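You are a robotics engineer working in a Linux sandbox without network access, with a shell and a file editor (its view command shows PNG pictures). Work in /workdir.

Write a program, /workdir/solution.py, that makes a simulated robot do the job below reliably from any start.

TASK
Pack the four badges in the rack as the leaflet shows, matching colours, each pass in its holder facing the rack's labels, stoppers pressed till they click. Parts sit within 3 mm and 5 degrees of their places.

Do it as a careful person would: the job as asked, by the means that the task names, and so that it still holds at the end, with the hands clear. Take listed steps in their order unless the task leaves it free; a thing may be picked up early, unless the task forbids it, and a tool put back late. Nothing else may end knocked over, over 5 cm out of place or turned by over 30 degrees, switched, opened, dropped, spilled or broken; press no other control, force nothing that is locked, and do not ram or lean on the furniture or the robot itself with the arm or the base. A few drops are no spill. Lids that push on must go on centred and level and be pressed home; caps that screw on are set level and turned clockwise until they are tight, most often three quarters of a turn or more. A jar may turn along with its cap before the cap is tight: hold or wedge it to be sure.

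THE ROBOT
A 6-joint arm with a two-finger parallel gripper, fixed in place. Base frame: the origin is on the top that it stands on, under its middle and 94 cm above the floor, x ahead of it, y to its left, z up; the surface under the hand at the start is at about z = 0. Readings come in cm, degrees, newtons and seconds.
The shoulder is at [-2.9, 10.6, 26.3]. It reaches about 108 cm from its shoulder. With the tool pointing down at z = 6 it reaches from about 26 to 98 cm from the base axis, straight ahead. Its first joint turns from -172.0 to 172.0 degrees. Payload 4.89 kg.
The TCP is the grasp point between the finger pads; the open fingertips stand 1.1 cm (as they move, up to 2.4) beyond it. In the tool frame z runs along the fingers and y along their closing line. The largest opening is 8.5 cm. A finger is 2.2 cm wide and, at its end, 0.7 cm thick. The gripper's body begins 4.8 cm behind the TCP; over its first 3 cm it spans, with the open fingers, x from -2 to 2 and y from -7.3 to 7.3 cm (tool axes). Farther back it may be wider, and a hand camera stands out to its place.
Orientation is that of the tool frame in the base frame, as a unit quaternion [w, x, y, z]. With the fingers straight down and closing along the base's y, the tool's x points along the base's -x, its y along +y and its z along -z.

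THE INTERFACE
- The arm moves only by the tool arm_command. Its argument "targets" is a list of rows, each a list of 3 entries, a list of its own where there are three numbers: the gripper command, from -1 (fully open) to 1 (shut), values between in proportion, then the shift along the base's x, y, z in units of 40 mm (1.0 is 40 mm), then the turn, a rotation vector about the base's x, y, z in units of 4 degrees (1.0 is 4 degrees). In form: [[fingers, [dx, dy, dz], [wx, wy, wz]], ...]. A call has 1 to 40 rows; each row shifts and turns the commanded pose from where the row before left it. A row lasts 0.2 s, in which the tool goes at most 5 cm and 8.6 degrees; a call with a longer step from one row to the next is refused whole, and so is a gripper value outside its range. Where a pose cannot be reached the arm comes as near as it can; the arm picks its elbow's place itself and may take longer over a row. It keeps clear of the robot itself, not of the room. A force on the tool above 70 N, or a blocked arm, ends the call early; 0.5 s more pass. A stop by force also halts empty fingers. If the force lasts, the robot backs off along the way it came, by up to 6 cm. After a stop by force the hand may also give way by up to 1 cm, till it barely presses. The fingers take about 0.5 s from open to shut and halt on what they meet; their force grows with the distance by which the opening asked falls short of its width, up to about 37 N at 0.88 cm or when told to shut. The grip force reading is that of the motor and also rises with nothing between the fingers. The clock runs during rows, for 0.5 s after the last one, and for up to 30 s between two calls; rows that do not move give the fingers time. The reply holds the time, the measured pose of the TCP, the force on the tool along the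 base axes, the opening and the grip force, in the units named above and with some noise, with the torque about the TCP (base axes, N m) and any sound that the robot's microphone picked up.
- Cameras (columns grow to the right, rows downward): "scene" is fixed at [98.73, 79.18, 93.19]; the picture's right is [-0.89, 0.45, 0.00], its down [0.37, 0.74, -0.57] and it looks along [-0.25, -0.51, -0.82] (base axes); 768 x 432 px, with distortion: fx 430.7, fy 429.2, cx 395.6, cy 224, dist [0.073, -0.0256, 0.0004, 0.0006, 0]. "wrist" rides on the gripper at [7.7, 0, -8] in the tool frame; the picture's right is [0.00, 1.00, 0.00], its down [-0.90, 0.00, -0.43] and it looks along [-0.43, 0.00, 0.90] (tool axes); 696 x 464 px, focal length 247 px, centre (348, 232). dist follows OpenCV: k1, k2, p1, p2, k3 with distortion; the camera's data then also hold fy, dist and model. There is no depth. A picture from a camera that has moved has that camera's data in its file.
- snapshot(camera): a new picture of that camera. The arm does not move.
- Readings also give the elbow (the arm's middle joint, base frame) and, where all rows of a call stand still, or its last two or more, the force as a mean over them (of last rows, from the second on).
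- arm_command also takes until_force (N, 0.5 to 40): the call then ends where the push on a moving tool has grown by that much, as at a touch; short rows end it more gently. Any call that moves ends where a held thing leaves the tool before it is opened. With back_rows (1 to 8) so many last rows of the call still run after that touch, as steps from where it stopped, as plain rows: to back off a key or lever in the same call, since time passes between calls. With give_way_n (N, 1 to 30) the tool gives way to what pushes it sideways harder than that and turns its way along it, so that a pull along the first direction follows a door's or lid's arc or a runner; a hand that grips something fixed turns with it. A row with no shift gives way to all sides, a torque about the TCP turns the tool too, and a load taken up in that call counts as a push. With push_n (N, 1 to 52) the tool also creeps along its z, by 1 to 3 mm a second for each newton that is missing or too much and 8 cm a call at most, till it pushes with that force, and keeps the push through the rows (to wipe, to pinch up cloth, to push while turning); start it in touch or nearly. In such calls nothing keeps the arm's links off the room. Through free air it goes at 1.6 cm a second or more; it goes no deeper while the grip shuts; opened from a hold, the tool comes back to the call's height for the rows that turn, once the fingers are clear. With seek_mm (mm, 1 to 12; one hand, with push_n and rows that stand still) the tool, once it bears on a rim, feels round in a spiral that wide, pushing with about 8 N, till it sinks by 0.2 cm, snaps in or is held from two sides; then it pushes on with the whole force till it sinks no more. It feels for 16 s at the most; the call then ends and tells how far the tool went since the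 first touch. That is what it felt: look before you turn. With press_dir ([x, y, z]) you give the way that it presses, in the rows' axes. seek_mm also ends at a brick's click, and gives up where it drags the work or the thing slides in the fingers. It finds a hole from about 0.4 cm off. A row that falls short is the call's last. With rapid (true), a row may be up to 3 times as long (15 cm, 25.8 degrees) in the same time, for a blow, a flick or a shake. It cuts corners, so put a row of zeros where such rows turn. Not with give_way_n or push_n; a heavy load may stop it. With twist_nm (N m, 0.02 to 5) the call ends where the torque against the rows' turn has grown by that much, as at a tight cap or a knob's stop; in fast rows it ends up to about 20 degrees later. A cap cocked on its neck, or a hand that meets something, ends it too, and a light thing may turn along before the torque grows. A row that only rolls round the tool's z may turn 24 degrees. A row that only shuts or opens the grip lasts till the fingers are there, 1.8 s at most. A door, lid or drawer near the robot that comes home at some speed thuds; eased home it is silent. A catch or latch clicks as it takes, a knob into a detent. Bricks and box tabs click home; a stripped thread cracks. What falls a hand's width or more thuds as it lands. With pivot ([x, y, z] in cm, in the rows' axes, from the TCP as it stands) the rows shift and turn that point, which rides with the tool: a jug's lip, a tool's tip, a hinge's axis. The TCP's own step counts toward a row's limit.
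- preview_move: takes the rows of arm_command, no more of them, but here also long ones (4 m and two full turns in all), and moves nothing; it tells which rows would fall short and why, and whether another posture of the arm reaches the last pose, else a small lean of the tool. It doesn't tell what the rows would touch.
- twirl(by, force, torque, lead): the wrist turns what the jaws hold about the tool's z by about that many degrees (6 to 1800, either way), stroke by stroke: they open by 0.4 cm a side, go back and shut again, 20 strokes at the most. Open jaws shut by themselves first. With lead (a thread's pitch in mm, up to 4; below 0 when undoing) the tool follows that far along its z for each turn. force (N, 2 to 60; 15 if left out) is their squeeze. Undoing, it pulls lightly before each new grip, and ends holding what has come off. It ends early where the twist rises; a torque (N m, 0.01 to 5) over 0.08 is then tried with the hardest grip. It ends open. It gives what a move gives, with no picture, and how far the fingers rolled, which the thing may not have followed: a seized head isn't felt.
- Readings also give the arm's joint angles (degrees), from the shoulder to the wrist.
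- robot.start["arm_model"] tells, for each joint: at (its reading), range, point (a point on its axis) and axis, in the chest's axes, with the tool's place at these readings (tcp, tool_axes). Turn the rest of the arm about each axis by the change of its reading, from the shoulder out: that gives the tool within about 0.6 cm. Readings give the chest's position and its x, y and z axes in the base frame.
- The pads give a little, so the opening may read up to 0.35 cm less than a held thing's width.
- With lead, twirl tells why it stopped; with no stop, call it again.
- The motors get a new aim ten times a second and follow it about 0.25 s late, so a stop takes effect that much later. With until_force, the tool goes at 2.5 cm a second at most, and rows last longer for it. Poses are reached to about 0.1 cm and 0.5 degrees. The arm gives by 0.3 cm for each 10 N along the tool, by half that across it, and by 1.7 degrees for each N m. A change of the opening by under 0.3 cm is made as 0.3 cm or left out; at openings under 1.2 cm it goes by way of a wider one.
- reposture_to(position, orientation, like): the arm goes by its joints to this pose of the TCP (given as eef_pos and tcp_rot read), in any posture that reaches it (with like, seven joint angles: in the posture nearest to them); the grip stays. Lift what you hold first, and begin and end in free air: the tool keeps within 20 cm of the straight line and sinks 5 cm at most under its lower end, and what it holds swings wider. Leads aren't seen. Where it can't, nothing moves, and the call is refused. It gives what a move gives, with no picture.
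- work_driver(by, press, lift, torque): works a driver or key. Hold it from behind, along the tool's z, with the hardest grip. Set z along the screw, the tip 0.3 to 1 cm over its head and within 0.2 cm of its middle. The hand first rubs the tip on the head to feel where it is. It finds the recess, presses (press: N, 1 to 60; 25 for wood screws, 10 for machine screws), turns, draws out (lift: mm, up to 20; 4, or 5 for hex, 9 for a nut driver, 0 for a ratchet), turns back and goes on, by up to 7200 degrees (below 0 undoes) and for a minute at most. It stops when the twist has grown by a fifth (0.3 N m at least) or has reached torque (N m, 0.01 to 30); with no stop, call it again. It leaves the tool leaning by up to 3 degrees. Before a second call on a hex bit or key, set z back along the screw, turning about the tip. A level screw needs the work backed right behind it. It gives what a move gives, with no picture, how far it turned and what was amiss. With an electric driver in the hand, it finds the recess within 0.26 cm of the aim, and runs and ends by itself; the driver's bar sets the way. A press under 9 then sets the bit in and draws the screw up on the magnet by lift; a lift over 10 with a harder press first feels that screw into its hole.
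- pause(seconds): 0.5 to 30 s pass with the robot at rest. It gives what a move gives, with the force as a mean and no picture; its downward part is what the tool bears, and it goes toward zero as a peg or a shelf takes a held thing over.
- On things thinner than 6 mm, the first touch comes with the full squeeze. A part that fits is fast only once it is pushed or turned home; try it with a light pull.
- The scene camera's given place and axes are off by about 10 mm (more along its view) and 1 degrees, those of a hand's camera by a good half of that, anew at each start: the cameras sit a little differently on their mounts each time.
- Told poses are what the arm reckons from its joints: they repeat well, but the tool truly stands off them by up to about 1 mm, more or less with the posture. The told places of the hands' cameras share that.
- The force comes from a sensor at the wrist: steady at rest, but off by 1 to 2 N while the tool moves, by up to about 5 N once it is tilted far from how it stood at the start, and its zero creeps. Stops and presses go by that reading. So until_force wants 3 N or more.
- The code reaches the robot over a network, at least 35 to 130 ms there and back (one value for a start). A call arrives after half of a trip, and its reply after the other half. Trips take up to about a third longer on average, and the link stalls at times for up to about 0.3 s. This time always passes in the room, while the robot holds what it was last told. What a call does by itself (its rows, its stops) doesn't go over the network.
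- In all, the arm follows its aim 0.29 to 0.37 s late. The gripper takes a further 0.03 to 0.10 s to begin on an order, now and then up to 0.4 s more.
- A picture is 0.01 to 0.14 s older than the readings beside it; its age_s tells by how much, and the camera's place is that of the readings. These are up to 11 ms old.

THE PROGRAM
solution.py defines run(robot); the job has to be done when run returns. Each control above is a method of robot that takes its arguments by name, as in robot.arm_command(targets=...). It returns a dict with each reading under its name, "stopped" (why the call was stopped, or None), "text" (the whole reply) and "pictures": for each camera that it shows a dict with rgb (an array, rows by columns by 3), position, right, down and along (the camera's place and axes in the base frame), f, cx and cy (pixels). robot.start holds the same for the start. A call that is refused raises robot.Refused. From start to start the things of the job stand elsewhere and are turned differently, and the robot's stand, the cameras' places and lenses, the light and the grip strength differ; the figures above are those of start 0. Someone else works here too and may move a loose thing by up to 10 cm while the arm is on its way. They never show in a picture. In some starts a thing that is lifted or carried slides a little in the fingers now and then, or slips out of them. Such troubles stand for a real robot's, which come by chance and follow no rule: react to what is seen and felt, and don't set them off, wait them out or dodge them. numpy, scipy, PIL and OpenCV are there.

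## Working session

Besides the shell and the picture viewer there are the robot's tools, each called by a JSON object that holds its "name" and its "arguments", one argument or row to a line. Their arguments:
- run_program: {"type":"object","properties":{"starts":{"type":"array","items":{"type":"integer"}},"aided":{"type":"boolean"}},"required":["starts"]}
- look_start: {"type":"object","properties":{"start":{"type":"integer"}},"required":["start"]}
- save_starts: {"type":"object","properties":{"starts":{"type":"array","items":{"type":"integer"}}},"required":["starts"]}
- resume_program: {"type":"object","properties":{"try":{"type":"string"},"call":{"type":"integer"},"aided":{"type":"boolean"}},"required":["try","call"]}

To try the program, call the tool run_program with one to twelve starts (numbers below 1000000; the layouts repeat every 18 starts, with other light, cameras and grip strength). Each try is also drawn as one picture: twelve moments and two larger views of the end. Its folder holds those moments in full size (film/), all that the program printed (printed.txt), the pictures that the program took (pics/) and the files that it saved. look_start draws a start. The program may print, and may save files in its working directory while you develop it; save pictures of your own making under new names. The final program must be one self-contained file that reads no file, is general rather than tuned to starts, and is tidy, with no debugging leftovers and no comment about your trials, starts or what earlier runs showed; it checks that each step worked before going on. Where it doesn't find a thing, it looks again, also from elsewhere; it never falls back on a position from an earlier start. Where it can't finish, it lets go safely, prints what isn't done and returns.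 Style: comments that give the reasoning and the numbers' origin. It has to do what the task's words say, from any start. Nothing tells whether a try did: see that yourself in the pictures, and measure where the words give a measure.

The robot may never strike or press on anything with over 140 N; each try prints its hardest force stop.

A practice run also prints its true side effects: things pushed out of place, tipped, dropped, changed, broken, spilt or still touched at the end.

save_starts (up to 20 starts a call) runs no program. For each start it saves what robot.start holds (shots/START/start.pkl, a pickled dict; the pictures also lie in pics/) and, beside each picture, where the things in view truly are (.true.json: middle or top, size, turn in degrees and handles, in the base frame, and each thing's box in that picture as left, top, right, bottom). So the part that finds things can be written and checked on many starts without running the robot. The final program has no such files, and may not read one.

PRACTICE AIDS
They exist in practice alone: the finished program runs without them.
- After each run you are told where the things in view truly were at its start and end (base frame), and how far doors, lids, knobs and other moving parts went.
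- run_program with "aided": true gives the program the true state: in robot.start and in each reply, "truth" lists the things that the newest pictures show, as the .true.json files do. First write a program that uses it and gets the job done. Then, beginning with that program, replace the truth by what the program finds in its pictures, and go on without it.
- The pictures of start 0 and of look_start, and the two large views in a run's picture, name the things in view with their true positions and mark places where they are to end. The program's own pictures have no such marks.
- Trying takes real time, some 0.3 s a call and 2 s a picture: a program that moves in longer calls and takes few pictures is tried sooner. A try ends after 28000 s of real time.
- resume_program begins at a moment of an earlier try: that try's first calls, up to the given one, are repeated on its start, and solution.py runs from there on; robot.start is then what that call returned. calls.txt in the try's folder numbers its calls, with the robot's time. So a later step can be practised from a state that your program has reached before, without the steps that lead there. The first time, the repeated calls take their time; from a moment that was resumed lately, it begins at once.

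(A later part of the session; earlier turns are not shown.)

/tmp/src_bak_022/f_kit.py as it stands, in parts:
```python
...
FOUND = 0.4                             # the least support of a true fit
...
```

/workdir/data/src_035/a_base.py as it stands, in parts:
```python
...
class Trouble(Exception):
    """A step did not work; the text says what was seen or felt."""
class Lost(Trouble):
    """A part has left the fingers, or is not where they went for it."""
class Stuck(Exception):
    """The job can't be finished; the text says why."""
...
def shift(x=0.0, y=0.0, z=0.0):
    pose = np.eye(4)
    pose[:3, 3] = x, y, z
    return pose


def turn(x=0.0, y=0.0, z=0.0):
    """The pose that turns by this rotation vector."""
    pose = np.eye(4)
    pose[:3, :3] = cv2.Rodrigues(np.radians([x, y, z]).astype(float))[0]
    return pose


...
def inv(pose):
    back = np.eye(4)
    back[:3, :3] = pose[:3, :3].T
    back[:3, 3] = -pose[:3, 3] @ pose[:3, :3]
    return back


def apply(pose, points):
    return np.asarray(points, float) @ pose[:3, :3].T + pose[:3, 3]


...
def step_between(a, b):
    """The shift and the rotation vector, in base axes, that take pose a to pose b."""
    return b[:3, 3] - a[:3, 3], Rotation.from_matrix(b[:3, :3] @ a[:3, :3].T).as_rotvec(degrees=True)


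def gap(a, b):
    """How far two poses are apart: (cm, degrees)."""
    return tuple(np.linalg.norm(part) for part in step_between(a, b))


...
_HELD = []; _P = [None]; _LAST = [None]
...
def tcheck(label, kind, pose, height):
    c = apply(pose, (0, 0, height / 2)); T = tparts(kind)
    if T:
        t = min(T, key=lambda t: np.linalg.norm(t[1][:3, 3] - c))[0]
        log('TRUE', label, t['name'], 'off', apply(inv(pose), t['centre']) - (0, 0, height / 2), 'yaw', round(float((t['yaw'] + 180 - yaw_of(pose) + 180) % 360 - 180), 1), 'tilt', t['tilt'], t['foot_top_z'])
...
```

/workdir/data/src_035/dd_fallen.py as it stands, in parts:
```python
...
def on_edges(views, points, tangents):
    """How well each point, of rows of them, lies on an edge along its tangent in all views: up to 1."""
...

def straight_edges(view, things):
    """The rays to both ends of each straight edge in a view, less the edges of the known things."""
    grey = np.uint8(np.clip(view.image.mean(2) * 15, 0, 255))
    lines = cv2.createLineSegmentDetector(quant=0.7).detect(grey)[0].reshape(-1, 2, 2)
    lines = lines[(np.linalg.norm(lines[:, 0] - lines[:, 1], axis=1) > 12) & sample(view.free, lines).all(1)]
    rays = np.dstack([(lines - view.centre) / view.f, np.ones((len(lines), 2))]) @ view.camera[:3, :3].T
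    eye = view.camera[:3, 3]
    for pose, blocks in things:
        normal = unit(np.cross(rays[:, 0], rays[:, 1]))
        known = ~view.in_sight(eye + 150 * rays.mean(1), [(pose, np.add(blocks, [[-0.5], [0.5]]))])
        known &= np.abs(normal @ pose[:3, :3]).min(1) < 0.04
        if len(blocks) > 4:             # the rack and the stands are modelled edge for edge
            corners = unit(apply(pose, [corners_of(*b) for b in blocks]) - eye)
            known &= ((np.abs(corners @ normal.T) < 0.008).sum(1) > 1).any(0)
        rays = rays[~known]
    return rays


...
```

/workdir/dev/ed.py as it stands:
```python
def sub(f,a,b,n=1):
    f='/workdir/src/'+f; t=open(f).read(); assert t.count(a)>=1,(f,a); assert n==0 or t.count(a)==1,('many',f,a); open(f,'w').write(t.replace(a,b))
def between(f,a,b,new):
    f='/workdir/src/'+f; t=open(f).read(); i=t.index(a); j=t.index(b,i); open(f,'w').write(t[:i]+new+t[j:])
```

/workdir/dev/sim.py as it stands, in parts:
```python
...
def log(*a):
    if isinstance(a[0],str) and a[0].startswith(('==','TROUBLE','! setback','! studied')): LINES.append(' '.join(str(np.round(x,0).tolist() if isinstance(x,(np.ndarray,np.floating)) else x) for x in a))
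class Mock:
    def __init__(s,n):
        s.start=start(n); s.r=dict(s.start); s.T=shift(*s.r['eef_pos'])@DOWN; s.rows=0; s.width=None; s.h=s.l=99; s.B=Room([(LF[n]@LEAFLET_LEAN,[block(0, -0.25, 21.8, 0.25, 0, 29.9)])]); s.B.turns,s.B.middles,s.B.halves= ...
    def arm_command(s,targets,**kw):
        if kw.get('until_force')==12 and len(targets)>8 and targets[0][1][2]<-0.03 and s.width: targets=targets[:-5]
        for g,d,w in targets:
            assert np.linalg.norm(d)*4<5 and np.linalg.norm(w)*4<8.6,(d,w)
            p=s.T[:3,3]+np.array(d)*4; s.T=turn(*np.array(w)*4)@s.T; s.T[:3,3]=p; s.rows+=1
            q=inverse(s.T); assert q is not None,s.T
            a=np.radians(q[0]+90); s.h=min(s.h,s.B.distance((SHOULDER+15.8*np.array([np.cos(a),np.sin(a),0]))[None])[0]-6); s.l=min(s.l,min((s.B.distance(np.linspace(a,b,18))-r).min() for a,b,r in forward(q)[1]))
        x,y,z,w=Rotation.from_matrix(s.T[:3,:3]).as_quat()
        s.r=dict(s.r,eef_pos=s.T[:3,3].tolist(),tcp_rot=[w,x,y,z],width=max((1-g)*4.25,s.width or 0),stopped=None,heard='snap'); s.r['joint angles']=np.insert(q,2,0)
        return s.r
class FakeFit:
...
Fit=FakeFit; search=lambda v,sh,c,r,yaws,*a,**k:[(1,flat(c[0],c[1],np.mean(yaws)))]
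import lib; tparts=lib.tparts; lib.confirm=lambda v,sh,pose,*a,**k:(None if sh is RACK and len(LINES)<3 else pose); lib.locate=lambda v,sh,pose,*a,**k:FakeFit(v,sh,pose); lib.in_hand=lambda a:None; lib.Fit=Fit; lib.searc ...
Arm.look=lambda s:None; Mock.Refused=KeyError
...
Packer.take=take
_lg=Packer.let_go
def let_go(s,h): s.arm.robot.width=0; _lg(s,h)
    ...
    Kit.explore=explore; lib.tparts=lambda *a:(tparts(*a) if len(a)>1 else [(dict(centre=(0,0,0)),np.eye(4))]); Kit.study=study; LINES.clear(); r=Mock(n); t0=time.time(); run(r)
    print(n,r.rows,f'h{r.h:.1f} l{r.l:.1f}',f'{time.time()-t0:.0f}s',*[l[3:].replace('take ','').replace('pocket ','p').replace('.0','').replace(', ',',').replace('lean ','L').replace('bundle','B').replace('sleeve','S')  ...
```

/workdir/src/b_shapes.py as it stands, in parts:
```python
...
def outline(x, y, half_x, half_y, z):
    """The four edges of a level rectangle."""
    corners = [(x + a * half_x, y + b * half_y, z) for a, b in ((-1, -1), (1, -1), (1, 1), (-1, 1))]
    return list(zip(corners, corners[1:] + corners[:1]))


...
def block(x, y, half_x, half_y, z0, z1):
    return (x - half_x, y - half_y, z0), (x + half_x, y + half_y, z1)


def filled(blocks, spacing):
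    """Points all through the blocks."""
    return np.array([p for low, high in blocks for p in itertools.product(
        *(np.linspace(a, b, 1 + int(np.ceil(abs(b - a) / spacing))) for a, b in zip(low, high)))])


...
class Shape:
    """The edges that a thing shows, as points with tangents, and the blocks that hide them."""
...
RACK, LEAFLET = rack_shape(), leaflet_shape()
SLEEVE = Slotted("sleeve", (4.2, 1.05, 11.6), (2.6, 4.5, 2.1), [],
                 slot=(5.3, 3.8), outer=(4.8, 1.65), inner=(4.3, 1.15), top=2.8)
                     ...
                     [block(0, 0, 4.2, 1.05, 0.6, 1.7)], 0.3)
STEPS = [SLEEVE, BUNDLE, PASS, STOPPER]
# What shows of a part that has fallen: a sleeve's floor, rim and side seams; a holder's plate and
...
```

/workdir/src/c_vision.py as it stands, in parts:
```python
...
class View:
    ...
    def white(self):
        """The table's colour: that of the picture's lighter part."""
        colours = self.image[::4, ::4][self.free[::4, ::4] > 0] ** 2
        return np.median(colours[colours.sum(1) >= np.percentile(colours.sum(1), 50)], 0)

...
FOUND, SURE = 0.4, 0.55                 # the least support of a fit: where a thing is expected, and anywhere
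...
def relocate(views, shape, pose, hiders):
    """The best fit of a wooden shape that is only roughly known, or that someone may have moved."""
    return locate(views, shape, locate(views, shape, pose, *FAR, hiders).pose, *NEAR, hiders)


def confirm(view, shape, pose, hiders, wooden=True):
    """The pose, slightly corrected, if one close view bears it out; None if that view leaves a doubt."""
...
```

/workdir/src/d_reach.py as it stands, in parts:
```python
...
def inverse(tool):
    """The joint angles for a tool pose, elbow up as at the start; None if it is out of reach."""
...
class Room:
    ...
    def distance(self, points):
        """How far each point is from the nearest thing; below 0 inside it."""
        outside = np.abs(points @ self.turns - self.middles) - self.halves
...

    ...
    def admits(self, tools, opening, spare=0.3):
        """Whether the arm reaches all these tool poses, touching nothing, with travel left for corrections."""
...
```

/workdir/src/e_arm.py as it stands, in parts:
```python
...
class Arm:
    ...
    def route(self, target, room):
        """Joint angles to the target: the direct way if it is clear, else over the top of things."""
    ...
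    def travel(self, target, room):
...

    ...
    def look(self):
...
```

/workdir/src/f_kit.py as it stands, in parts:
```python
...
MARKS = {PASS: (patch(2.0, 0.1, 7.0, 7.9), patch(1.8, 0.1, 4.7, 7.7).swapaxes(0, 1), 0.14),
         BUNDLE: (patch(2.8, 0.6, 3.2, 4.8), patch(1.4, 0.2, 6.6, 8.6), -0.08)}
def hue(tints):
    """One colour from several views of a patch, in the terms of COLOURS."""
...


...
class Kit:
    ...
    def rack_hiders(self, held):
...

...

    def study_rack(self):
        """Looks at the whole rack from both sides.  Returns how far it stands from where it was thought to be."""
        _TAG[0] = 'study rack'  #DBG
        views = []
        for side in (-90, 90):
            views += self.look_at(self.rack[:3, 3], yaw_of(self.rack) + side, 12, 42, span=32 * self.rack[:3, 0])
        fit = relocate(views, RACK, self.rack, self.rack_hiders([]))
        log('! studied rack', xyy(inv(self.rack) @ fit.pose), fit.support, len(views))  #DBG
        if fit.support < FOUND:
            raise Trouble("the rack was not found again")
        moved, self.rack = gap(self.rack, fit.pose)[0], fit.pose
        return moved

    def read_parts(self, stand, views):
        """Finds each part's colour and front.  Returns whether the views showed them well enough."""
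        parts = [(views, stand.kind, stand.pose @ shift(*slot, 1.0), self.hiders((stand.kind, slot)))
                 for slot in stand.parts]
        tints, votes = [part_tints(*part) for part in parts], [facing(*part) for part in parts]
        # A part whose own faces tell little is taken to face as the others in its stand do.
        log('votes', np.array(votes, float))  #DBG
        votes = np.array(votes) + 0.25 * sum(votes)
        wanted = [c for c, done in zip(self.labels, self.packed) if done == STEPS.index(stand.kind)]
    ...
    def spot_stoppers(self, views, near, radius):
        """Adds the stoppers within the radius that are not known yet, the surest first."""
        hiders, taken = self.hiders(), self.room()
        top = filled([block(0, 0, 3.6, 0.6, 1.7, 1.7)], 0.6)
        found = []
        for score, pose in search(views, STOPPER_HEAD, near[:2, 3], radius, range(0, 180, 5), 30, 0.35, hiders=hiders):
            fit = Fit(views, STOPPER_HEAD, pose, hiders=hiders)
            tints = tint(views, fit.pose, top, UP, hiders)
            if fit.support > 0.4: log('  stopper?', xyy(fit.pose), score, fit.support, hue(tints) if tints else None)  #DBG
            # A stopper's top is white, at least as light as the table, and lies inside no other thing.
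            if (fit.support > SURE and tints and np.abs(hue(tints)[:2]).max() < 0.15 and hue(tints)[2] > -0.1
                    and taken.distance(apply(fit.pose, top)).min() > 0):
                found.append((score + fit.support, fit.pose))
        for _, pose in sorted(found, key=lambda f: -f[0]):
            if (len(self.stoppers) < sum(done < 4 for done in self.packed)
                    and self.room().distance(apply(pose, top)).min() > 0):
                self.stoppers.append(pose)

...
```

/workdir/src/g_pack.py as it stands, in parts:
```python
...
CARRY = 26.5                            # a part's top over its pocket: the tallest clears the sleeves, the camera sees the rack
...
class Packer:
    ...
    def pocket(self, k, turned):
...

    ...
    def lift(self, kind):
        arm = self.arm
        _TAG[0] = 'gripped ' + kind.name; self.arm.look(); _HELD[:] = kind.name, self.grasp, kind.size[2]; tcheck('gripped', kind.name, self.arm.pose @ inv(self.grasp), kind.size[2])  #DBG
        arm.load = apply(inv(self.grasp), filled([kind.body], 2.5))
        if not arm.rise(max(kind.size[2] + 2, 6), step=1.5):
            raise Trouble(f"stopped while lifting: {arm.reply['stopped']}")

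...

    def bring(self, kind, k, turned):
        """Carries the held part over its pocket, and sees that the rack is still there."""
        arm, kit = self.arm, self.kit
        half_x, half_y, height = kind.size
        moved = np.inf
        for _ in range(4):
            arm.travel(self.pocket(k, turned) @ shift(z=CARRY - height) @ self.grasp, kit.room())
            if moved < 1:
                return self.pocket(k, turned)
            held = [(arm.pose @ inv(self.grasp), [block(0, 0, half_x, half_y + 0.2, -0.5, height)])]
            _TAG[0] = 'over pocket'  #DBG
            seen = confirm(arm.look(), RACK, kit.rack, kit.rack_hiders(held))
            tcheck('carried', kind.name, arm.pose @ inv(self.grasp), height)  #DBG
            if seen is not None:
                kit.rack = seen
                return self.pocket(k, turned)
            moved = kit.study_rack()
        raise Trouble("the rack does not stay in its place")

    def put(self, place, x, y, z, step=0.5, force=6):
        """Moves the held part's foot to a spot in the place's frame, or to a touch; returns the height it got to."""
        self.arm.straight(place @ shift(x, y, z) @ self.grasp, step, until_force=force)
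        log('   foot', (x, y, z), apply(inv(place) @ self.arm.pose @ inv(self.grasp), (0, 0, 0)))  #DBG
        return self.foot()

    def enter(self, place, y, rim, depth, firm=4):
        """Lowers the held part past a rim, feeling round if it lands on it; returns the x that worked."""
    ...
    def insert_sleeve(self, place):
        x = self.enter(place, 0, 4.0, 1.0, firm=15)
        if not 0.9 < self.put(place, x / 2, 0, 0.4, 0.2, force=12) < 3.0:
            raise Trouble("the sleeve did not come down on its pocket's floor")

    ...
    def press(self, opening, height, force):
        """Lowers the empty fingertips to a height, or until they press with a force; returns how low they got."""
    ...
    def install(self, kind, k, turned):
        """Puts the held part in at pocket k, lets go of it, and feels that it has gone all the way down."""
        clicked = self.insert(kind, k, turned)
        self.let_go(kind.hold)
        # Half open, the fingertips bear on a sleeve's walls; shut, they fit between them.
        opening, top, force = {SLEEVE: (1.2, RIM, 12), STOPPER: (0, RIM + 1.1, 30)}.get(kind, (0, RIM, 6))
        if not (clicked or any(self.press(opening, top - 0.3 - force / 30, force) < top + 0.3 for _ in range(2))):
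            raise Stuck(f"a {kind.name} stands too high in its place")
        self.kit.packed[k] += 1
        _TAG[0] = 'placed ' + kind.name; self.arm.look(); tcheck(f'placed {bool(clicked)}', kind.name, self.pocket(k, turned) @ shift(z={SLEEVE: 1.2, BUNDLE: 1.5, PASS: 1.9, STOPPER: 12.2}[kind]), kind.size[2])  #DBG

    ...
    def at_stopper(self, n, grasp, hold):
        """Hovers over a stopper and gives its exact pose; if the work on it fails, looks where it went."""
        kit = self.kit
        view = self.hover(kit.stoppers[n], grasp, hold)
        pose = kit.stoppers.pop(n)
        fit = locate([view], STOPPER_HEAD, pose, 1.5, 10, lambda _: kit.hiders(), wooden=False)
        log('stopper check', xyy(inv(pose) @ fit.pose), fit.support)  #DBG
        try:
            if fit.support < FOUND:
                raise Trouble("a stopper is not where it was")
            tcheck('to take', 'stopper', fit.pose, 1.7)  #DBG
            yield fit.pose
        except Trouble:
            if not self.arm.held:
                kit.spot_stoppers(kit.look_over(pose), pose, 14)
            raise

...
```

```bash
cd /workdir; cp -r src data/src_037; cd dev; cat > p1.py <<'E'
from ed import *
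sub('b_shapes.py','''STEPS = [SLEEVE''','''SLEEVE_ENDS = Shape(outline(0, 0, 4.2, 1.05, 11.6) + outline(0, 0, 4.2, 1.05, 0.1), spacing=0.3)    # rim and floor
STEPS = [SLEEVE''')
sub('dd_fallen.py','''def straight_edges(''','''def slid_sleeve(view, pose):
    """The pose of a held sleeve if the view shows that it has slid from the given one, else None.

    The camera looks into its mouth and sees both rim and floor; the flat parts it sees only edge-on.
    """
    grip = shift(z=10)
    poses = np.array([pose @ shift(x, 0, z) @ grip @ turn(y=tilt) @ inv(grip) for x, z, tilt in itertools.product(
        np.arange(-1, 1.1, 0.1), np.arange(-2, 0.9, 0.2), np.arange(-14, 14.1, 0.7))])
    turns, across = poses[:, :3, :3].swapaxes(1, 2), np.abs(SLEEVE_ENDS.tangents[:, 1]) > 0.7
    scores = on_edges([view], SLEEVE_ENDS.points[across] @ turns + poses[:, None, :3, 3],
                      SLEEVE_ENDS.tangents[across] @ turns).mean(1)
    fit = max((Fit([view], SLEEVE_ENDS, guess, (0.3, 0.05, 0.3, 0.5, 2, 0.5), (2, 2))
               for guess in [pose, *poses[np.argsort(-scores)[:10]]]), key=lambda fit: fit.support)
    # The fit is good to 0.4 cm and 1.5 degrees; in the pads' plane alone can the sleeve move.
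    move, spin = step_between(np.eye(4), inv(pose) @ fit.pose)
    log('in hand', move, spin, round(fit.support, 2))  #DBG
    if fit.support > 0.8 and (np.linalg.norm(move) > 0.5 or abs(spin[1]) > 2):
        return pose @ shift(move[0], 0, move[2]) @ turn(y=spin[1])
    return None


def straight_edges(''')
sub('g_pack.py','''        _TAG[0] = 'gripped ' + kind.name; self.arm.look(); _HELD[:] = kind.name, self.grasp, kind.size[2]; tcheck('gripped', kind.name, self.arm.pose @ inv(self.grasp), kind.size[2])  #DBG
        arm.load = apply(inv(self.grasp), filled([kind.body], 2.5))
''','''        _TAG[0] = 'gripped ' + kind.name; self.arm.look(); _HELD[:] = kind.name, self.grasp, kind.size[2]; tcheck('gripped', kind.name, self.arm.pose @ inv(self.grasp), kind.size[2])  #DBG
        arm.load = apply(inv(self.grasp), filled([kind.body], 2.5))
''')
between('g_pack.py','    def bring(','    def put(','''    def bring(self, kind, k, turned):
        """Carries the held part over its pocket, and sees that the rack is still there."""
        def go_over():
            arm.travel(self.pocket(k, turned) @ shift(z=CARRY - height) @ self.grasp, kit.room())

        arm, kit = self.arm, self.kit
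        half_x, half_y, height = kind.size
        moved = np.inf
        for _ in range(4):
            go_over()
            _TAG[0] = 'over pocket'  #DBG
            view, pose = arm.look(), arm.pose @ inv(self.grasp)
            tcheck('carried', kind.name, pose, height)  #DBG
            if kind is SLEEVE and (slid := slid_sleeve(view, pose)) is not None:
                log('! slid in hand', *step_between(pose, slid)); tcheck('carried', kind.name, slid, height)  #DBG
                pose, self.grasp = slid, inv(slid) @ arm.pose
                go_over()
            held = [(pose, [block(0, 0, half_x, half_y + 0.2, -0.5, height)])]
            seen = kit.rack if moved < 1 else confirm(view, RACK, kit.rack, kit.rack_hiders(held))
            if seen is not None:
                kit.rack = seen
                return self.pocket(k, turned)
            moved = kit.study_rack()
        raise Trouble("the rack does not stay in its place")

''')
sub('g_pack.py','0.2, force=12) < 3.0:','0.2, force=12) < 2.5:')
between('g_pack.py','        if not (clicked or any(self.press','        self.kit.packed[k] += 1','''        for tries_left in () if clicked else (1, 0):
            reached = self.press(opening, top - 0.3 - force / 30, force)
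            if kind not in MARKS and reached < top - 0.45:
                raise Lost(f"the {kind.name} was not felt in its place")
            if reached < top + 0.3:
                break
            if not tries_left:
                raise Stuck(f"a {kind.name} stands too high in its place")
''')
between('f_kit.py','    def study_rack(','        fit = relocate(views, RACK','''    def study_rack(self):
        """Looks at the whole rack from both sides.  Returns how far it stands from where it was thought to be.

        The hand holds a part and does not turn for this, since a part that hangs askew may swivel in the fingers.
        """
        def shown(tool):
            x, y, z = apply(inv(tool @ arm.mount.true) @ self.rack, RACK.points).T
            return np.mean((abs(x) < 1.2 * z) & (-0.85 * z < y) & (y < 0.45 * z))   # the rest is the gripper's

        _TAG[0] = 'study rack'  #DBG
        arm, room, views = self.arm, self.room(), []
        axes = shift(*-arm.aim[:3, 3]) @ arm.aim
        for side in (-1, 1):
            tools = [shift(*apply(self.rack, (x, side * y, z))) @ axes
                     for x, y, z in itertools.product(range(-40, 41, 4), (13, 8), (30, 36))]
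            for tool in sorted(tools, key=lambda tool: gap(tool, arm.pose)[0] / 200 - shown(tool)):
                if shown(tool) > 0.4 and room.admits([tool], 8.5, 2) and arm.route(tool, room):
                    arm.travel(tool, room)
                    views.append(arm.look())
                    break
''')
between('f_kit.py',"            # A stopper's top is white","        for _, pose in sorted(found",'''            if tints and fit.support > SURE and taken.distance(apply(fit.pose, top)).min() > 0:
                # A stopper's top is white.  It is darker than the table only in a shadow, and then has to fit
                # all the better: true ones reach 1.25 to 1.9 by this measure, other edges up to 1.2.
                merit = score + fit.support + min(hue(tints)[2], 0)
                if merit > 1.22 and np.abs(hue(tints)[:2]).max() < 0.2:
                    found.append((merit, fit.pose))
''')
sub('g_pack.py','''            if fit.support < FOUND:
                raise Trouble("a stopper is not''','''            if fit.support < 0.47:       # true ones reach 0.5 to 0.95 from here
                raise Trouble("a stopper is not''')
E
python p1.py; sed -i 's/^lib.confirm/lib.confirm/; s/lib.in_hand=lambda a:None;/lib.in_hand=lambda a:None; lib.slid_sleeve=lambda v,p:None;/' sim.py
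python - <<'E'
t=open('/workdir/dev/sim.py').read()
t=t.replace("lib.confirm=lambda v,sh,pose,*a,**k:(None if sh is RACK and len(LINES)<3 else pose)","lib.confirm=lambda v,sh,pose,*a,**k:(None if sh is RACK and os.environ.get('ALL') else pose); lib.relocate=lambda v,sh,pose,*a,**k:(len(v)<2 and LINES.append(f'== RACKVIEWS {len(v)}')) or FakeFit(v,sh,pose)")
t=t.replace("            q=inverse(s.T); assert","            if s.width and lib._P[0].arm.held: s.tilt=max(s.tilt,np.degrees(np.arccos(min(1,(s.T@inv(lib._P[0].grasp))[2,2]))))\n            q=inverse(s.T); assert")
t=t.replace("s.h=s.l=99;","s.h=s.l=99; s.tilt=0;").replace("f'h{r.h:.1f} l{r.l:.1f}'","f'h{r.h:.1f} l{r.l:.1f} T{r.tilt:.0f}'")
t=t.replace("if isinstance(a[0],str) and a[0].startswith(('==','TROUBLE','! setback','! studied'))","if isinstance(a[0],str) and a[0].startswith(('==','TROUBLE','! setback'))")
t=t.replace("for l in LINES if not (l.endswith('lean 0.0') and 'take' in l)]","for l in LINES if not ('take' in l) or os.environ.get('V')]")
open('/workdir/dev/sim.py','w').write(t)
E
(ALL=1 timeout 550 python sim.py 0 1 2 3 4 5 6 7 8 > /tmp/s1.txt 2>&1 &  ALL=1 timeout 550 python sim.py 9 10 11 12 13 14 15 16 17 > /tmp/s2.txt 2>&1; wait); cat /tmp/s1.txt /tmp/s2.txt | grep -v "^All four" | cut -c1-200
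```

```text
Traceback (most recent call last):
  File "sol", line 1786, in pack_from
  File "sol", line 1751, in install
lib.Lost: the sleeve was not felt in its place

During handling of the above exception, another exception occurred:

Traceback (most recent call last):
  File "/workdir/dev/sim.py", line 47, in <module>
    Kit.explore=explore; lib.tparts=lambda *a:(tparts(*a) if len(a)>1 else [(dict(centre=(0,0,0)),np.eye(4))]); Kit.study=study; LINES.clear(); r=Mock(n); t0=time.time(); run(r)
                                                                                                                                                                           ~~~^^^
  File "sol", line 2129, in run
  File "sol", line 2094, in pack
  File "sol", line 2086, in advance
  File "sol", line 1789, in pack_from
  File "sol", line 1799, in look_for
  File "sol", line 1508, in track_down
  File "sol", line 1481, in back_in_stand
  File "sol", line 1118, in likeness
  File "sol", line 676, in tint
  File "sol", line 666, in squarely
AttributeError: 'NoneType' object has no attribute 'camera'
Traceback (most recent call last):
  File "sol", line 1786, in pack_from
  File "sol", line 1751, in install
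lib.Lost: the sleeve was not felt in its place

During handling of the above exception, another exception occurred:

Traceback (most recent call last):
  File "/workdir/dev/sim.py", line 47, in <module>
    Kit.explore=explore; lib.tparts=lambda *a:(tparts(*a) if len(a)>1 else [(dict(centre=(0,0,0)),np.eye(4))]); Kit.study=study; LINES.clear(); r=Mock(n); t0=time.time(); run(r)
                                                                                                                                                                           ~~~^^^
  File "sol", line 2129, in run
  File "sol", line 2094, in pack
  File "sol", line 2086, in advance
  File "sol", line 1789, in pack_from
  File "sol", line 1799, in look_for
  File "sol", line 1508, in track_down
  File "sol", line 1481, in back_in_stand
  File "sol", line 1118, in likeness
  File "sol", line 676, in tint
  File "sol", line 666, in squarely
AttributeError: 'NoneType' object has no attribute 'camera'
```

```bash
cd /workdir/dev; python - <<'E'
from ed import *
sub('g_pack.py','''            if fit.support < 0.47:       # true ones reach 0.5 to 0.95 from here
''','''            if fit.support < FOUND:
''')
t=open('/workdir/dev/sim.py').read()
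t=t.replace("_lg=Packer.let_go","_pr=Packer.press\nPacker.press=lambda s,o,h,f:(_pr(s,o,h,f),h+0.3+f/30)[1]\n_lg=Packer.let_go")
open('/workdir/dev/sim.py','w').write(t)
E
(ALL=1 timeout 550 python sim.py 0 1 2 3 4 5 6 7 8 > /tmp/s1.txt 2>&1 &  ALL=1 timeout 550 python sim.py 9 10 11 12 13 14 15 16 17 > /tmp/s2.txt 2>&1; wait); cat /tmp/s1.txt /tmp/s2.txt | grep -v "^All four" | cut -c1-200
```

```text
0|2879|h14.4 l8.3 T0|7s
1|2908|h16.9 l1.6 T3|9s|RACKVIEWS 1|RACKVIEWS 1|RACKVIEWS 1|RACKVIEWS 1|study B 1|RACKVIEWS 1|slide B [-1,-4,-60] (-4.8,-4.2) L15|RACKVIEWS 1|slide B [-3,3,60] (-4.8,-4.2) L15|RACKVIEWS 1|RACKVIEWS 1|
2|2987|h4.3 l2.6 T3|8s|study S 1|slide S [-1,-2,45] (-5.3,-3.8) L0|slide S [2,1,-45] (-5.3,-3.8) L0
3|3168|h0.5 l-0.2 T14|10s|drag stopper [83,-67,1] L40|drag stopper [83,-67,1] L40|drag stopper [83,-66,1] L40|drag stopper [82,-66,1] L40|drag stopper [82,-66,1] L40|fetch stopper [82,-65,1] to [63,-3
4|2907|h44.6 l11.9 T1|6s
5|3089|h18.6 l3.0 T14|18s|rolls 4 35 4 17|RACKVIEWS 1|RACKVIEWS 1|study B 1|slide B [1,-2,-60] (4.8,-4.2) L15|slide B [-2,0,60] (4.8,-4.2) L10|RACKVIEWS 1|RACKVIEWS 1
6|2874|h7.0 l3.7 T0|7s
7|2946|h14.2 l0.8 T10|6s|RACKVIEWS 1|RACKVIEWS 1|RACKVIEWS 1|slide S [-1,-2,15] (-5.3,-3.8) L0|RACKVIEWS 1|slide S [1,2,-15] (-5.3,-3.8) L0|RACKVIEWS 1|RACKVIEWS 1|RACKVIEWS 1|RACKVIEWS 1|RACKVIEWS 1|
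8|2769|h15.1 l4.5 T0|5s|RACKVIEWS 1|RACKVIEWS 1|RACKVIEWS 1|RACKVIEWS 1|RACKVIEWS 1|RACKVIEWS 1|RACKVIEWS 1|RACKVIEWS 1|RACKVIEWS 1|RACKVIEWS 1|RACKVIEWS 1|RACKVIEWS 1|RACKVIEWS 1|RACKVIEWS 1|RACKVIEW
9|3009|h3.5 l1.6 T2|13s|study B 1|slide B [-3,-12,-45] (4.8,-4.2) L20|slide B [-6,10,45] (4.8,-4.2) L20
10|2886|h3.9 l5.1 T1|7s
11|2795|h15.4 l6.6 T1|6s|RACKVIEWS 1|RACKVIEWS 1|RACKVIEWS 1|RACKVIEWS 1|RACKVIEWS 1|RACKVIEWS 1|RACKVIEWS 1|RACKVIEWS 1|RACKVIEWS 1|RACKVIEWS 1|RACKVIEWS 1|RACKVIEWS 1|RACKVIEWS 1|RACKVIEWS 1|RACKVIE
12|2864|h7.9 l8.4 T1|6s
13|2868|h17.1 l2.1 T19|9s|RACKVIEWS 1|RACKVIEWS 1|RACKVIEWS 1|RACKVIEWS 1|study B 1|RACKVIEWS 1|RACKVIEWS 1|slide B [5,-4,-30] (4.8,-4.2) L0|RACKVIEWS 1|slide B [-6,1,30] (4.8,-4.2) L0|RACKVIEWS 1|RAC
14|2930|h4.5 l0.5 T23|7s|fetch stopper [102,20,-11] to [67,22,124] [-3,-1,30] L35
15|2900|h3.2 l4.4 T0|6s
16|2828|h14.7 l6.3 T1|7s|RACKVIEWS 1|RACKVIEWS 1|RACKVIEWS 1|RACKVIEWS 1|study B 1|RACKVIEWS 1|RACKVIEWS 1|RACKVIEWS 1|slide B [3,-3,-15] (4.8,-4.2) L0|RACKVIEWS 1|slide B [-3,2,15] (4.8,-4.2) L0|RACK
17|3044|h15.7 l2.4 T0|7s|study B 1|slide B [0,-2,-30] (4.8,-4.2) L0|slide B [-1,1,30] (4.8,-4.2) L0
```

```bash
cd /workdir/dev; python - <<'E'
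from ed import *
between('f_kit.py','        for side in (-1, 1):\n            tools','        fit = relocate(views, RACK','''        for y in (-12, 12, -26, 26, 0):     # the far side may be out of reach
            tools = [shift(*apply(self.rack, (x, y, z))) @ axes for x in range(-40, 41, 4) for z in (30, 36)]
            for tool in sorted(tools, key=lambda tool: gap(tool, arm.pose)[0] / 200 - shown(tool)):
                if len(views) < 2 and shown(tool) > 0.4 and room.admits([tool], 8.5, 2) and arm.route(tool, room):
                    arm.travel(tool, room)
                    views.append(arm.look())
                    break
''')
sub('f_kit.py','Looks at the whole rack from both sides.  Returns','Looks at the whole rack from two places.  Returns')
E
(ALL=1 timeout 550 python sim.py 1 5 7 8 > /tmp/s1.txt 2>&1 &  ALL=1 timeout 550 python sim.py 11 13 16 > /tmp/s2.txt 2>&1; wait); cat /tmp/s1.txt /tmp/s2.txt | grep -v "^All four" | cut -c1-200; cd ..; python build.py dbg
```

```text
1|3073|h16.9 l1.6 T3|10s|study B 1|slide B [-1,-4,-60] (-4.8,-4.2) L15|slide B [-3,3,60] (-4.8,-4.2) L15
5|3156|h18.6 l3.0 T14|21s|rolls 4 35 4 17|study B 1|slide B [1,-2,-60] (4.8,-4.2) L15|slide B [-2,0,60] (4.8,-4.2) L10
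7|3136|h14.2 l0.8 T10|9s|slide S [-1,-2,15] (-5.3,-3.8) L0|slide S [1,2,-15] (-5.3,-3.8) L0|fetch stopper [98,42,-130] to [77,26,-40] [3,-0,165] L25
8|2948|h15.1 l4.5 T0|8s
11|2976|h15.4 l6.6 T1|7s
13|3037|h17.1 l2.1 T19|10s|study B 1|slide B [5,-4,-30] (4.8,-4.2) L0|slide B [-6,1,30] (4.8,-4.2) L0
16|3011|h14.7 l6.3 T1|8s|study B 1|slide B [3,-3,-15] (4.8,-4.2) L0|slide B [-3,2,15] (4.8,-4.2) L0
```

{"name": "run_program", "arguments": {
  "starts": [75,79,80,85],
  "aided": true
}}

```text
start 75: the program ran to its end; ended at 905 s after 408 calls; force stops 0; side effects: none; picture: runs/038_start75/film.png
truly, at the start (base frame, cm): clear badge sleeve middle [68.7, -61.6, 6.8], turned 106.0 degrees; orange lanyard bundle middle [64.1, 8.4, 6.2], turned 91.0 degrees; visitor pass middle [65.6, -2.4, 5.3], turned 87.0 degrees; clear badge sleeve middle [65.8, -51.4, 6.8], turned 106.0 degrees; black lanyard bundle middle [72.5, 8.6, 6.2], turned 91.0 degrees; staff pass middle [59.6, -2.1, 5.3], turned 87.0 degrees; clear badge sleeve middle [61.4, -63.7, 6.8], turned 106.0 degrees; blue lanyard bundle middle [63.8, 18.0, 6.2], turned 91.0 degrees; contractor pass middle [65.2, -10.0, 5.3], turned 87.0 degrees; clear badge sleeve middle [58.4, -53.5, 6.8], turned 106.0 degrees; green lanyard bundle middle [72.2, 18.2, 6.2], turned 91.0 degrees; press pass middle [59.5, -9.7, 5.3], turned 87.0 degrees; sleeve stopper middle [64.0, -33.9, 0.9], turned 0.0 degrees; sleeve stopper middle [50.5, -12.5, 0.9], turned -29.0 degrees; sleeve stopper middle [52.1, -21.5, 0.9], turned -59.0 degrees; sleeve stopper middle [83.4, -66.8, 0.9], turned -179.0 degrees
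truly, at the end (base frame, cm): clear badge sleeve middle [75.1, -4.4, 7.0], turned 90.0 degrees; orange lanyard bundle middle [75.1, -35.7, 6.7], turned 90.0 degrees; visitor pass middle [75.1, -35.8, 6.2], turned 89.0 degrees; clear badge sleeve middle [75.1, -25.2, 7.0], turned 90.0 degrees; black lanyard bundle middle [75.2, -25.2, 6.7], turned 90.0 degrees; staff pass middle [75.1, -25.3, 6.2], turned 90.0 degrees; clear badge sleeve middle [75.1, -14.8, 7.0], turned 90.0 degrees; blue lanyard bundle middle [75.1, -14.9, 6.7], turned 90.0 degrees; contractor pass middle [75.2, -14.8, 6.2], turned 90.0 degrees; clear badge sleeve middle [75.1, -35.7, 7.0], turned 90.0 degrees; green lanyard bundle middle [75.1, -4.4, 6.7], turned 90.0 degrees; press pass middle [75.1, -4.5, 6.2], turned 90.0 degrees; sleeve stopper middle [75.1, -35.7, 13.1], turned 90.0 degrees; sleeve stopper middle [75.1, -14.8, 13.1], turned -90.0 degrees; sleeve stopper middle [75.1, -25.2, 13.1], turned -90.0 degrees; sleeve stopper middle [75.1, -4.4, 13.1], turned -90.0 degrees
All four badges are packed.

start 79: the program ran to its end; ended at 1596 s after 637 calls; force stops 0; side effects: none; picture: runs/038_start79/film.png
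truly, at the start (base frame, cm): clear badge sleeve middle [100.0, 10.1, 6.8], turned 121.0 degrees; orange lanyard bundle middle [52.5, 66.6, 6.2], turned 130.0 degrees; visitor pass middle [47.6, 46.7, 5.3], turned 149.0 degrees; clear badge sleeve middle [94.5, 19.2, 6.8], turned 121.0 degrees; black lanyard bundle middle [58.9, 71.9, 6.2], turned 130.0 degrees; staff pass middle [44.6, 41.6, 5.3], turned 149.0 degrees; clear badge sleeve middle [93.5, 6.2, 6.8], turned 121.0 degrees; blue lanyard bundle middle [46.3, 74.0, 6.2], turned 130.0 degrees; contractor pass middle [54.2, 42.8, 5.3], turned 149.0 degrees; clear badge sleeve middle [88.0, 15.3, 6.8], turned 121.0 degrees; green lanyard bundle middle [52.8, 79.3, 6.2], turned 130.0 degrees; press pass middle [51.2, 37.9, 5.3], turned 149.0 degrees; sleeve stopper middle [67.7, 22.2, 0.9], turned 81.0 degrees; sleeve stopper middle [63.7, 31.2, 0.9], turned -84.0 degrees; sleeve stopper middle [78.9, 22.5, 0.9], turned -120.0 degrees; sleeve stopper middle [98.4, 42.3, 0.9], turned 50.0 degrees
truly, at the end (base frame, cm): clear badge sleeve middle [63.3, 57.2, 7.0], turned 135.0 degrees; orange lanyard bundle middle [85.4, 35.1, 6.7], turned 135.0 degrees; visitor pass middle [85.3, 35.2, 6.2], turned 135.0 degrees; clear badge sleeve middle [70.7, 49.8, 7.0], turned 135.0 degrees; black lanyard bundle middle [78.0, 42.5, 6.7], turned 135.0 degrees; staff pass middle [78.0, 42.4, 6.2], turned 135.0 degrees; clear badge sleeve middle [78.0, 42.4, 7.0], turned 135.0 degrees; blue lanyard bundle middle [70.6, 49.8, 6.7], turned 135.0 degrees; contractor pass middle [70.7, 49.7, 6.2], turned 135.0 degrees; clear badge sleeve middle [85.4, 35.0, 7.0], turned 135.0 degrees; green lanyard bundle middle [63.2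, 57.2, 6.7], turned 135.0 degrees; press pass middle [63.3, 57.2, 6.2], turned 135.0 degrees; sleeve stopper middle [76.9, 29.6, 0.9], turned 133.0 degrees; sleeve stopper middle [85.4, 35.0, 13.1], turned -45.0 degrees; sleeve stopper middle [78.0, 42.4, 13.1], turned -45.0 degrees; sleeve stopper middle [98.4, 42.3, 0.9], turned 50.0 degrees
Setback: a part slipped out of the fingers
Setback: a part slipped out of the fingers
Setback: a part slipped out of the fingers
Setback: a part slipped out of the fingers
Stopped: the part would not go in
Not done: badge 3 of 4 lacks its stopper
Not done: badge 4 of 4 lacks its stopper

start 80: the program ran to its end; ended at 896 s after 371 calls; force stops 0; side effects: none; picture: runs/038_start80/film.png
truly, at the start (base frame, cm): clear badge sleeve middle [78.0, -22.3, 6.8], turned 84.0 degrees; orange lanyard bundle middle [67.3, 50.5, 6.2], turned 77.0 degrees; visitor pass middle [74.5, 36.1, 5.3], turned 99.0 degrees; clear badge sleeve middle [79.1, -11.7, 6.8], turned 84.0 degrees; black lanyard bundle middle [75.5, 48.6, 6.2], turned 77.0 degrees; staff pass middle [68.6, 35.2, 5.3], turned 99.0 degrees; clear badge sleeve middle [70.4, -21.5, 6.8], turned 84.0 degrees; blue lanyard bundle middle [69.5, 59.9, 6.2], turned 77.0 degrees; contractor pass middle [75.7, 28.6, 5.3], turned 99.0 degrees; clear badge sleeve middle [71.5, -11.0, 6.8], turned 84.0 degrees; green lanyard bundle middle [77.7, 58.0, 6.2], turned 77.0 degrees; press pass middle [70.0, 27.7, 5.3], turned 99.0 degrees; sleeve stopper middle [61.1, 4.5, 0.9], turned 159.0 degrees; sleeve stopper middle [62.7, -5.2, 0.9], turned -111.0 degrees; sleeve stopper middle [91.4, -19.4, 0.9], turned 81.0 degrees; sleeve stopper middle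 [60.3, 19.3, 0.9], turned 74.0 degrees
truly, at the end (base frame, cm): clear badge sleeve middle [85.1, 4.4, 7.0], turned 90.0 degrees; orange lanyard bundle middle [85.3, 4.4, 6.7], turned 90.0 degrees; visitor pass middle [85.2, 4.3, 6.2], turned 90.0 degrees; clear badge sleeve middle [85.1, 14.9, 7.0], turned 90.0 degrees; black lanyard bundle middle [85.3, 14.9, 6.7], turned 90.0 degrees; staff pass middle [85.3, 15.0, 6.2], turned 90.0 degrees; clear badge sleeve middle [85.2, 25.2, 7.0], turned 90.0 degrees; blue lanyard bundle middle [85.2, 25.1, 6.7], turned 90.0 degrees; contractor pass middle [85.2, 25.1, 6.2], turned 90.0 degrees; clear badge sleeve middle [85.1, 35.6, 7.0], turned 90.0 degrees; green lanyard bundle middle [85.2, 35.7, 6.7], turned 90.0 degrees; press pass middle [85.2, 35.7, 6.2], turned 90.0 degrees; sleeve stopper middle [85.1, 14.9, 13.1], turned 90.0 degrees; sleeve stopper middle [85.2, 25.2, 13.1], turned -90.0 degrees; sleeve stopper middle [85.1, 4.4, 13.1], turned 90.0 degrees; sleeve stopper middle [85.1, 35.6, 13.1], turned 90.0 degrees
All four badges are packed.

start 85: the program ran to its end; ended at 568 s after 217 calls; force stops 0; side effects: none; picture: runs/038_start85/film.png
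truly, at the start (base frame, cm): clear badge sleeve middle [70.5, -12.7, 6.8], turned 74.0 degrees; orange lanyard bundle middle [74.8, 60.3, 6.2], turned 82.0 degrees; visitor pass middle [77.1, 40.5, 5.3], turned 72.0 degrees; clear badge sleeve middle [73.4, -2.5, 6.8], turned 74.0 degrees; black lanyard bundle middle [83.1, 59.1, 6.2], turned 82.0 degrees; staff pass middle [71.3, 42.3, 5.3], turned 72.0 degrees; clear badge sleeve middle [63.2, -10.7, 6.8], turned 74.0 degrees; blue lanyard bundle middle [76.1, 69.8, 6.2], turned 82.0 degrees; contractor pass middle [74.8, 33.3, 5.3], turned 72.0 degrees; clear badge sleeve middle [66.1, -0.5, 6.8], turned 74.0 degrees; green lanyard bundle middle [84.4, 68.6, 6.2], turned 82.0 degrees; press pass middle [69.3, 35.0, 5.3], turned 72.0 degrees; sleeve stopper middle [59.2, 39.7, 0.9], turned 4.0 degrees; sleeve stopper middle [94.6, -5.3, 0.9], turned -93.0 degrees; sleeve stopper middle [72.7, 20.3, 0.9], turned 13.0 degrees; sleeve stopper middle [60.1, 10.9, 0.9], turned -90.0 degrees
truly, at the end (base frame, cm): clear badge sleeve middle [70.5, -12.7, 6.8], turned 74.0 degrees; orange lanyard bundle middle [74.8, 60.3, 6.2], turned 82.0 degrees; visitor pass middle [77.1, 40.5, 5.3], turned 72.0 degrees; clear badge sleeve middle [73.4, -2.5, 6.8], turned 74.0 degrees; black lanyard bundle middle [83.1, 59.1, 6.2], turned 82.0 degrees; staff pass middle [71.3, 42.3, 5.3], turned 72.0 degrees; clear badge sleeve middle [63.4, -10.2, 7.6], turned 74.0 degrees; blue lanyard bundle middle [76.1, 69.8, 6.2], turned 82.0 degrees; contractor pass middle [74.8, 33.3, 5.3], turned 72.0 degrees; clear badge sleeve middle [66.1, -0.5, 6.8], turned 74.0 degrees; green lanyard bundle middle [84.4, 68.6, 6.2], turned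 82.0 degrees; press pass middle [69.3, 35.0, 5.3], turned 72.0 degrees; sleeve stopper middle [59.2, 39.7, 0.9], turned 4.0 degrees; sleeve stopper middle [94.6, -5.3, 0.9], turned -93.0 degrees; sleeve stopper middle [72.7, 20.3, 0.9], turned 13.0 degrees; sleeve stopper middle [60.1, 10.9, 0.9], turned -90.0 degrees
Setback: the sleeves in their stand could not be made out
Stopped: the part would not go in
Not done: badge 1 of 4 lacks its sleeve, bundle, pass, stopper
Not done: badge 2 of 4 lacks its sleeve, bundle, pass, stopper
Not done: badge 3 of 4 lacks its sleeve, bundle, pass, stopper
Not done: badge 4 of 4 lacks its sleeve, bundle, pass, stopper
```

```bash
cd /workdir; grep -v "cmd\|lag\|^look\|pressed\|stopper? " runs/038_start85/log.txt | cut -c1-170 | head -60
```

```text
high calibration [85.11, 30.16, 90.2] 0.57 [7.17, 0.28, -7.62]
leaflet [52.27, 19.45, -90.45] [0.37, 0.11, 0.36, 0.37, 0.33, 0.5, 0.21, 0.15, 0.24, 0.19]
labels [0.13, 1.64] [[0.76, -1.55, -1.12], [0.22, -0.56, -1.86], [-0.45, 0.51, -0.92], [-0.61, -0.76, -1.11]]
stand sleeve [68.11, -6.34, 72.0] 0.45
stand bundle [79.11, 64.66, 84.0] 0.43
stand pass [73.61, 37.66, 72.0] 0.5
low calibration [85.12, 30.18, -90.14] 0.48 [7.33, 0.45, -7.67]
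TRUE stopper sleeve stopper off [0.41, 0.16, 0.05] yaw -179.5 tilt 0 [0.0, 1.7]
stand sleeve [68.11, -6.84, 76.0] 0.45
studied sleeve [67.9, -6.42, 74.22] 0.46 2
stand sleeve [68.11, -6.84, 76.0] 0.5
studied sleeve [68.01, -6.75, 73.85] 0.48 4
stand sleeve [68.11, -6.84, 76.0] 0.47
studied sleeve [68.05, -6.59, 73.21] 0.49 8
! setback the sleeves in their stand could not be made out
! truth []
studied sleeve [68.26, -6.79, 73.99] 0.55 2
TRUE (None, 0) clear badge sleeve off [0.23, 0.01, 0.0] yaw -180.0 tilt 0 [1.0, 12.6]
TRUE (None, 0) clear badge sleeve off [0.14, -0.02, 0.0] yaw -180.0 tilt 0 [1.0, 12.6]
TRUE (None, 0) clear badge sleeve off [0.24, 0.04, 0.0] yaw -180.0 tilt 0 [1.0, 12.6]
TRUE (None, 0) clear badge sleeve off [0.15, 0.0, 0.0] yaw -180.0 tilt 0 [1.0, 12.6]
== take sleeve (-5.3, 3.8) (None, 0) pocket 2 lean 0.0
check [0.05, -0.01, -0.09] 0.68 0.44
stand sleeve [68.26, -6.79, 76.0] 0.41
studied sleeve [68.21, -6.81, 74.08] 0.53 2
stand sleeve [68.26, -6.79, 76.0] 0.49
studied sleeve [67.99, -6.75, 73.89] 0.55 4
TRUE (None, 0) clear badge sleeve off [0.29, -0.26, 0.0] yaw -179.9 tilt 0 [1.0, 12.6]
TRUE (None, 0) clear badge sleeve off [0.18, -0.29, 0.0] yaw -179.9 tilt 0 [1.0, 12.6]
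TRUE (None, 0) clear badge sleeve off [0.29, -0.22, 0.0] yaw -179.9 tilt 0 [1.0, 12.6]
TRUE (None, 0) clear badge sleeve off [0.19, -0.25, 0.0] yaw -179.9 tilt 0 [1.0, 12.6]
TRUE to take clear badge sleeve off [0.18, -0.29, 0.0] yaw -179.9 tilt 0 [1.0, 12.6]
TRUE gripped clear badge sleeve off [0.22, -0.01, 0.0] yaw -180.0 tilt 1 [1.0, 12.6]
TRUE carried clear badge sleeve off [0.28, 0.04, -0.0] yaw -179.6 tilt 1 [14.9, 26.6]
in hand [0.07, 0.06, 0.94] [0.24, -0.33, 0.08] 0.93
! slid in hand [0.0, 0.07, 0.94] [0.33, -0.0, -0.0]
TRUE carried clear badge sleeve off [0.24, 0.04, -0.94] yaw -179.6 tilt 1 [14.9, 26.6]
check [0.1, -0.12, -0.04] 0.81 0.45
! studied rack [-0.21, 0.33, -0.07] 0.63 2
TRUE carried clear badge sleeve off [0.23, 0.06, -0.91] yaw -179.7 tilt 1 [14.0, 25.6]
in hand [-0.06, 0.09, 0.18] [0.36, 0.35, -0.03] 0.93
   foot (0, 0, 6.0) [-0.04, -0.01, 5.93]
   foot (0, 0, 3.0) [-0.02, -0.03, 4.91]
   foot (0, 0.9, 6.0) [0.02, 0.85, 6.03]
   foot (0, 0.9, 3.6) [0.01, 0.9, 4.93]
! gauge 0.93
   foot (0, 0, 6.0) [-0.02, 0.08, 5.99]
   foot (0, 0, 3.0) [-0.02, 0.01, 3.99]
   foot (0.3, 0, 6.0) [0.24, 0.01, 6.02]
   foot (0.3, 0, 3.0) [0.27, 0.04, 3.99]
   foot (-0.3, 0, 6.0) [-0.35, 0.04, 5.99]
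   foot (-0.3, 0, 3.0) [-0.32, 0.0, 3.89]
   foot (0, 0.2, 6.0) [0.01, 0.2, 6.0]
   foot (0, 0.2, 3.0) [0.01, 0.15, 3.99]
   foot (0, -0.2, 6.0) [-0.02, -0.15, 6.03]
   foot (0, -0.2, 3.0) [0.02, -0.17, 3.99]
   foot (0.6, 0, 6.0) [0.66, -0.07, 6.01]
   foot (0.6, 0, 3.0) [0.66, -0.08, 3.97]
   foot (-0.6, 0, 6.0) [-0.63, 0.11, 6.03]
   foot (-0.6, 0, 3.0) [-0.57, 0.11, 3.84]
```

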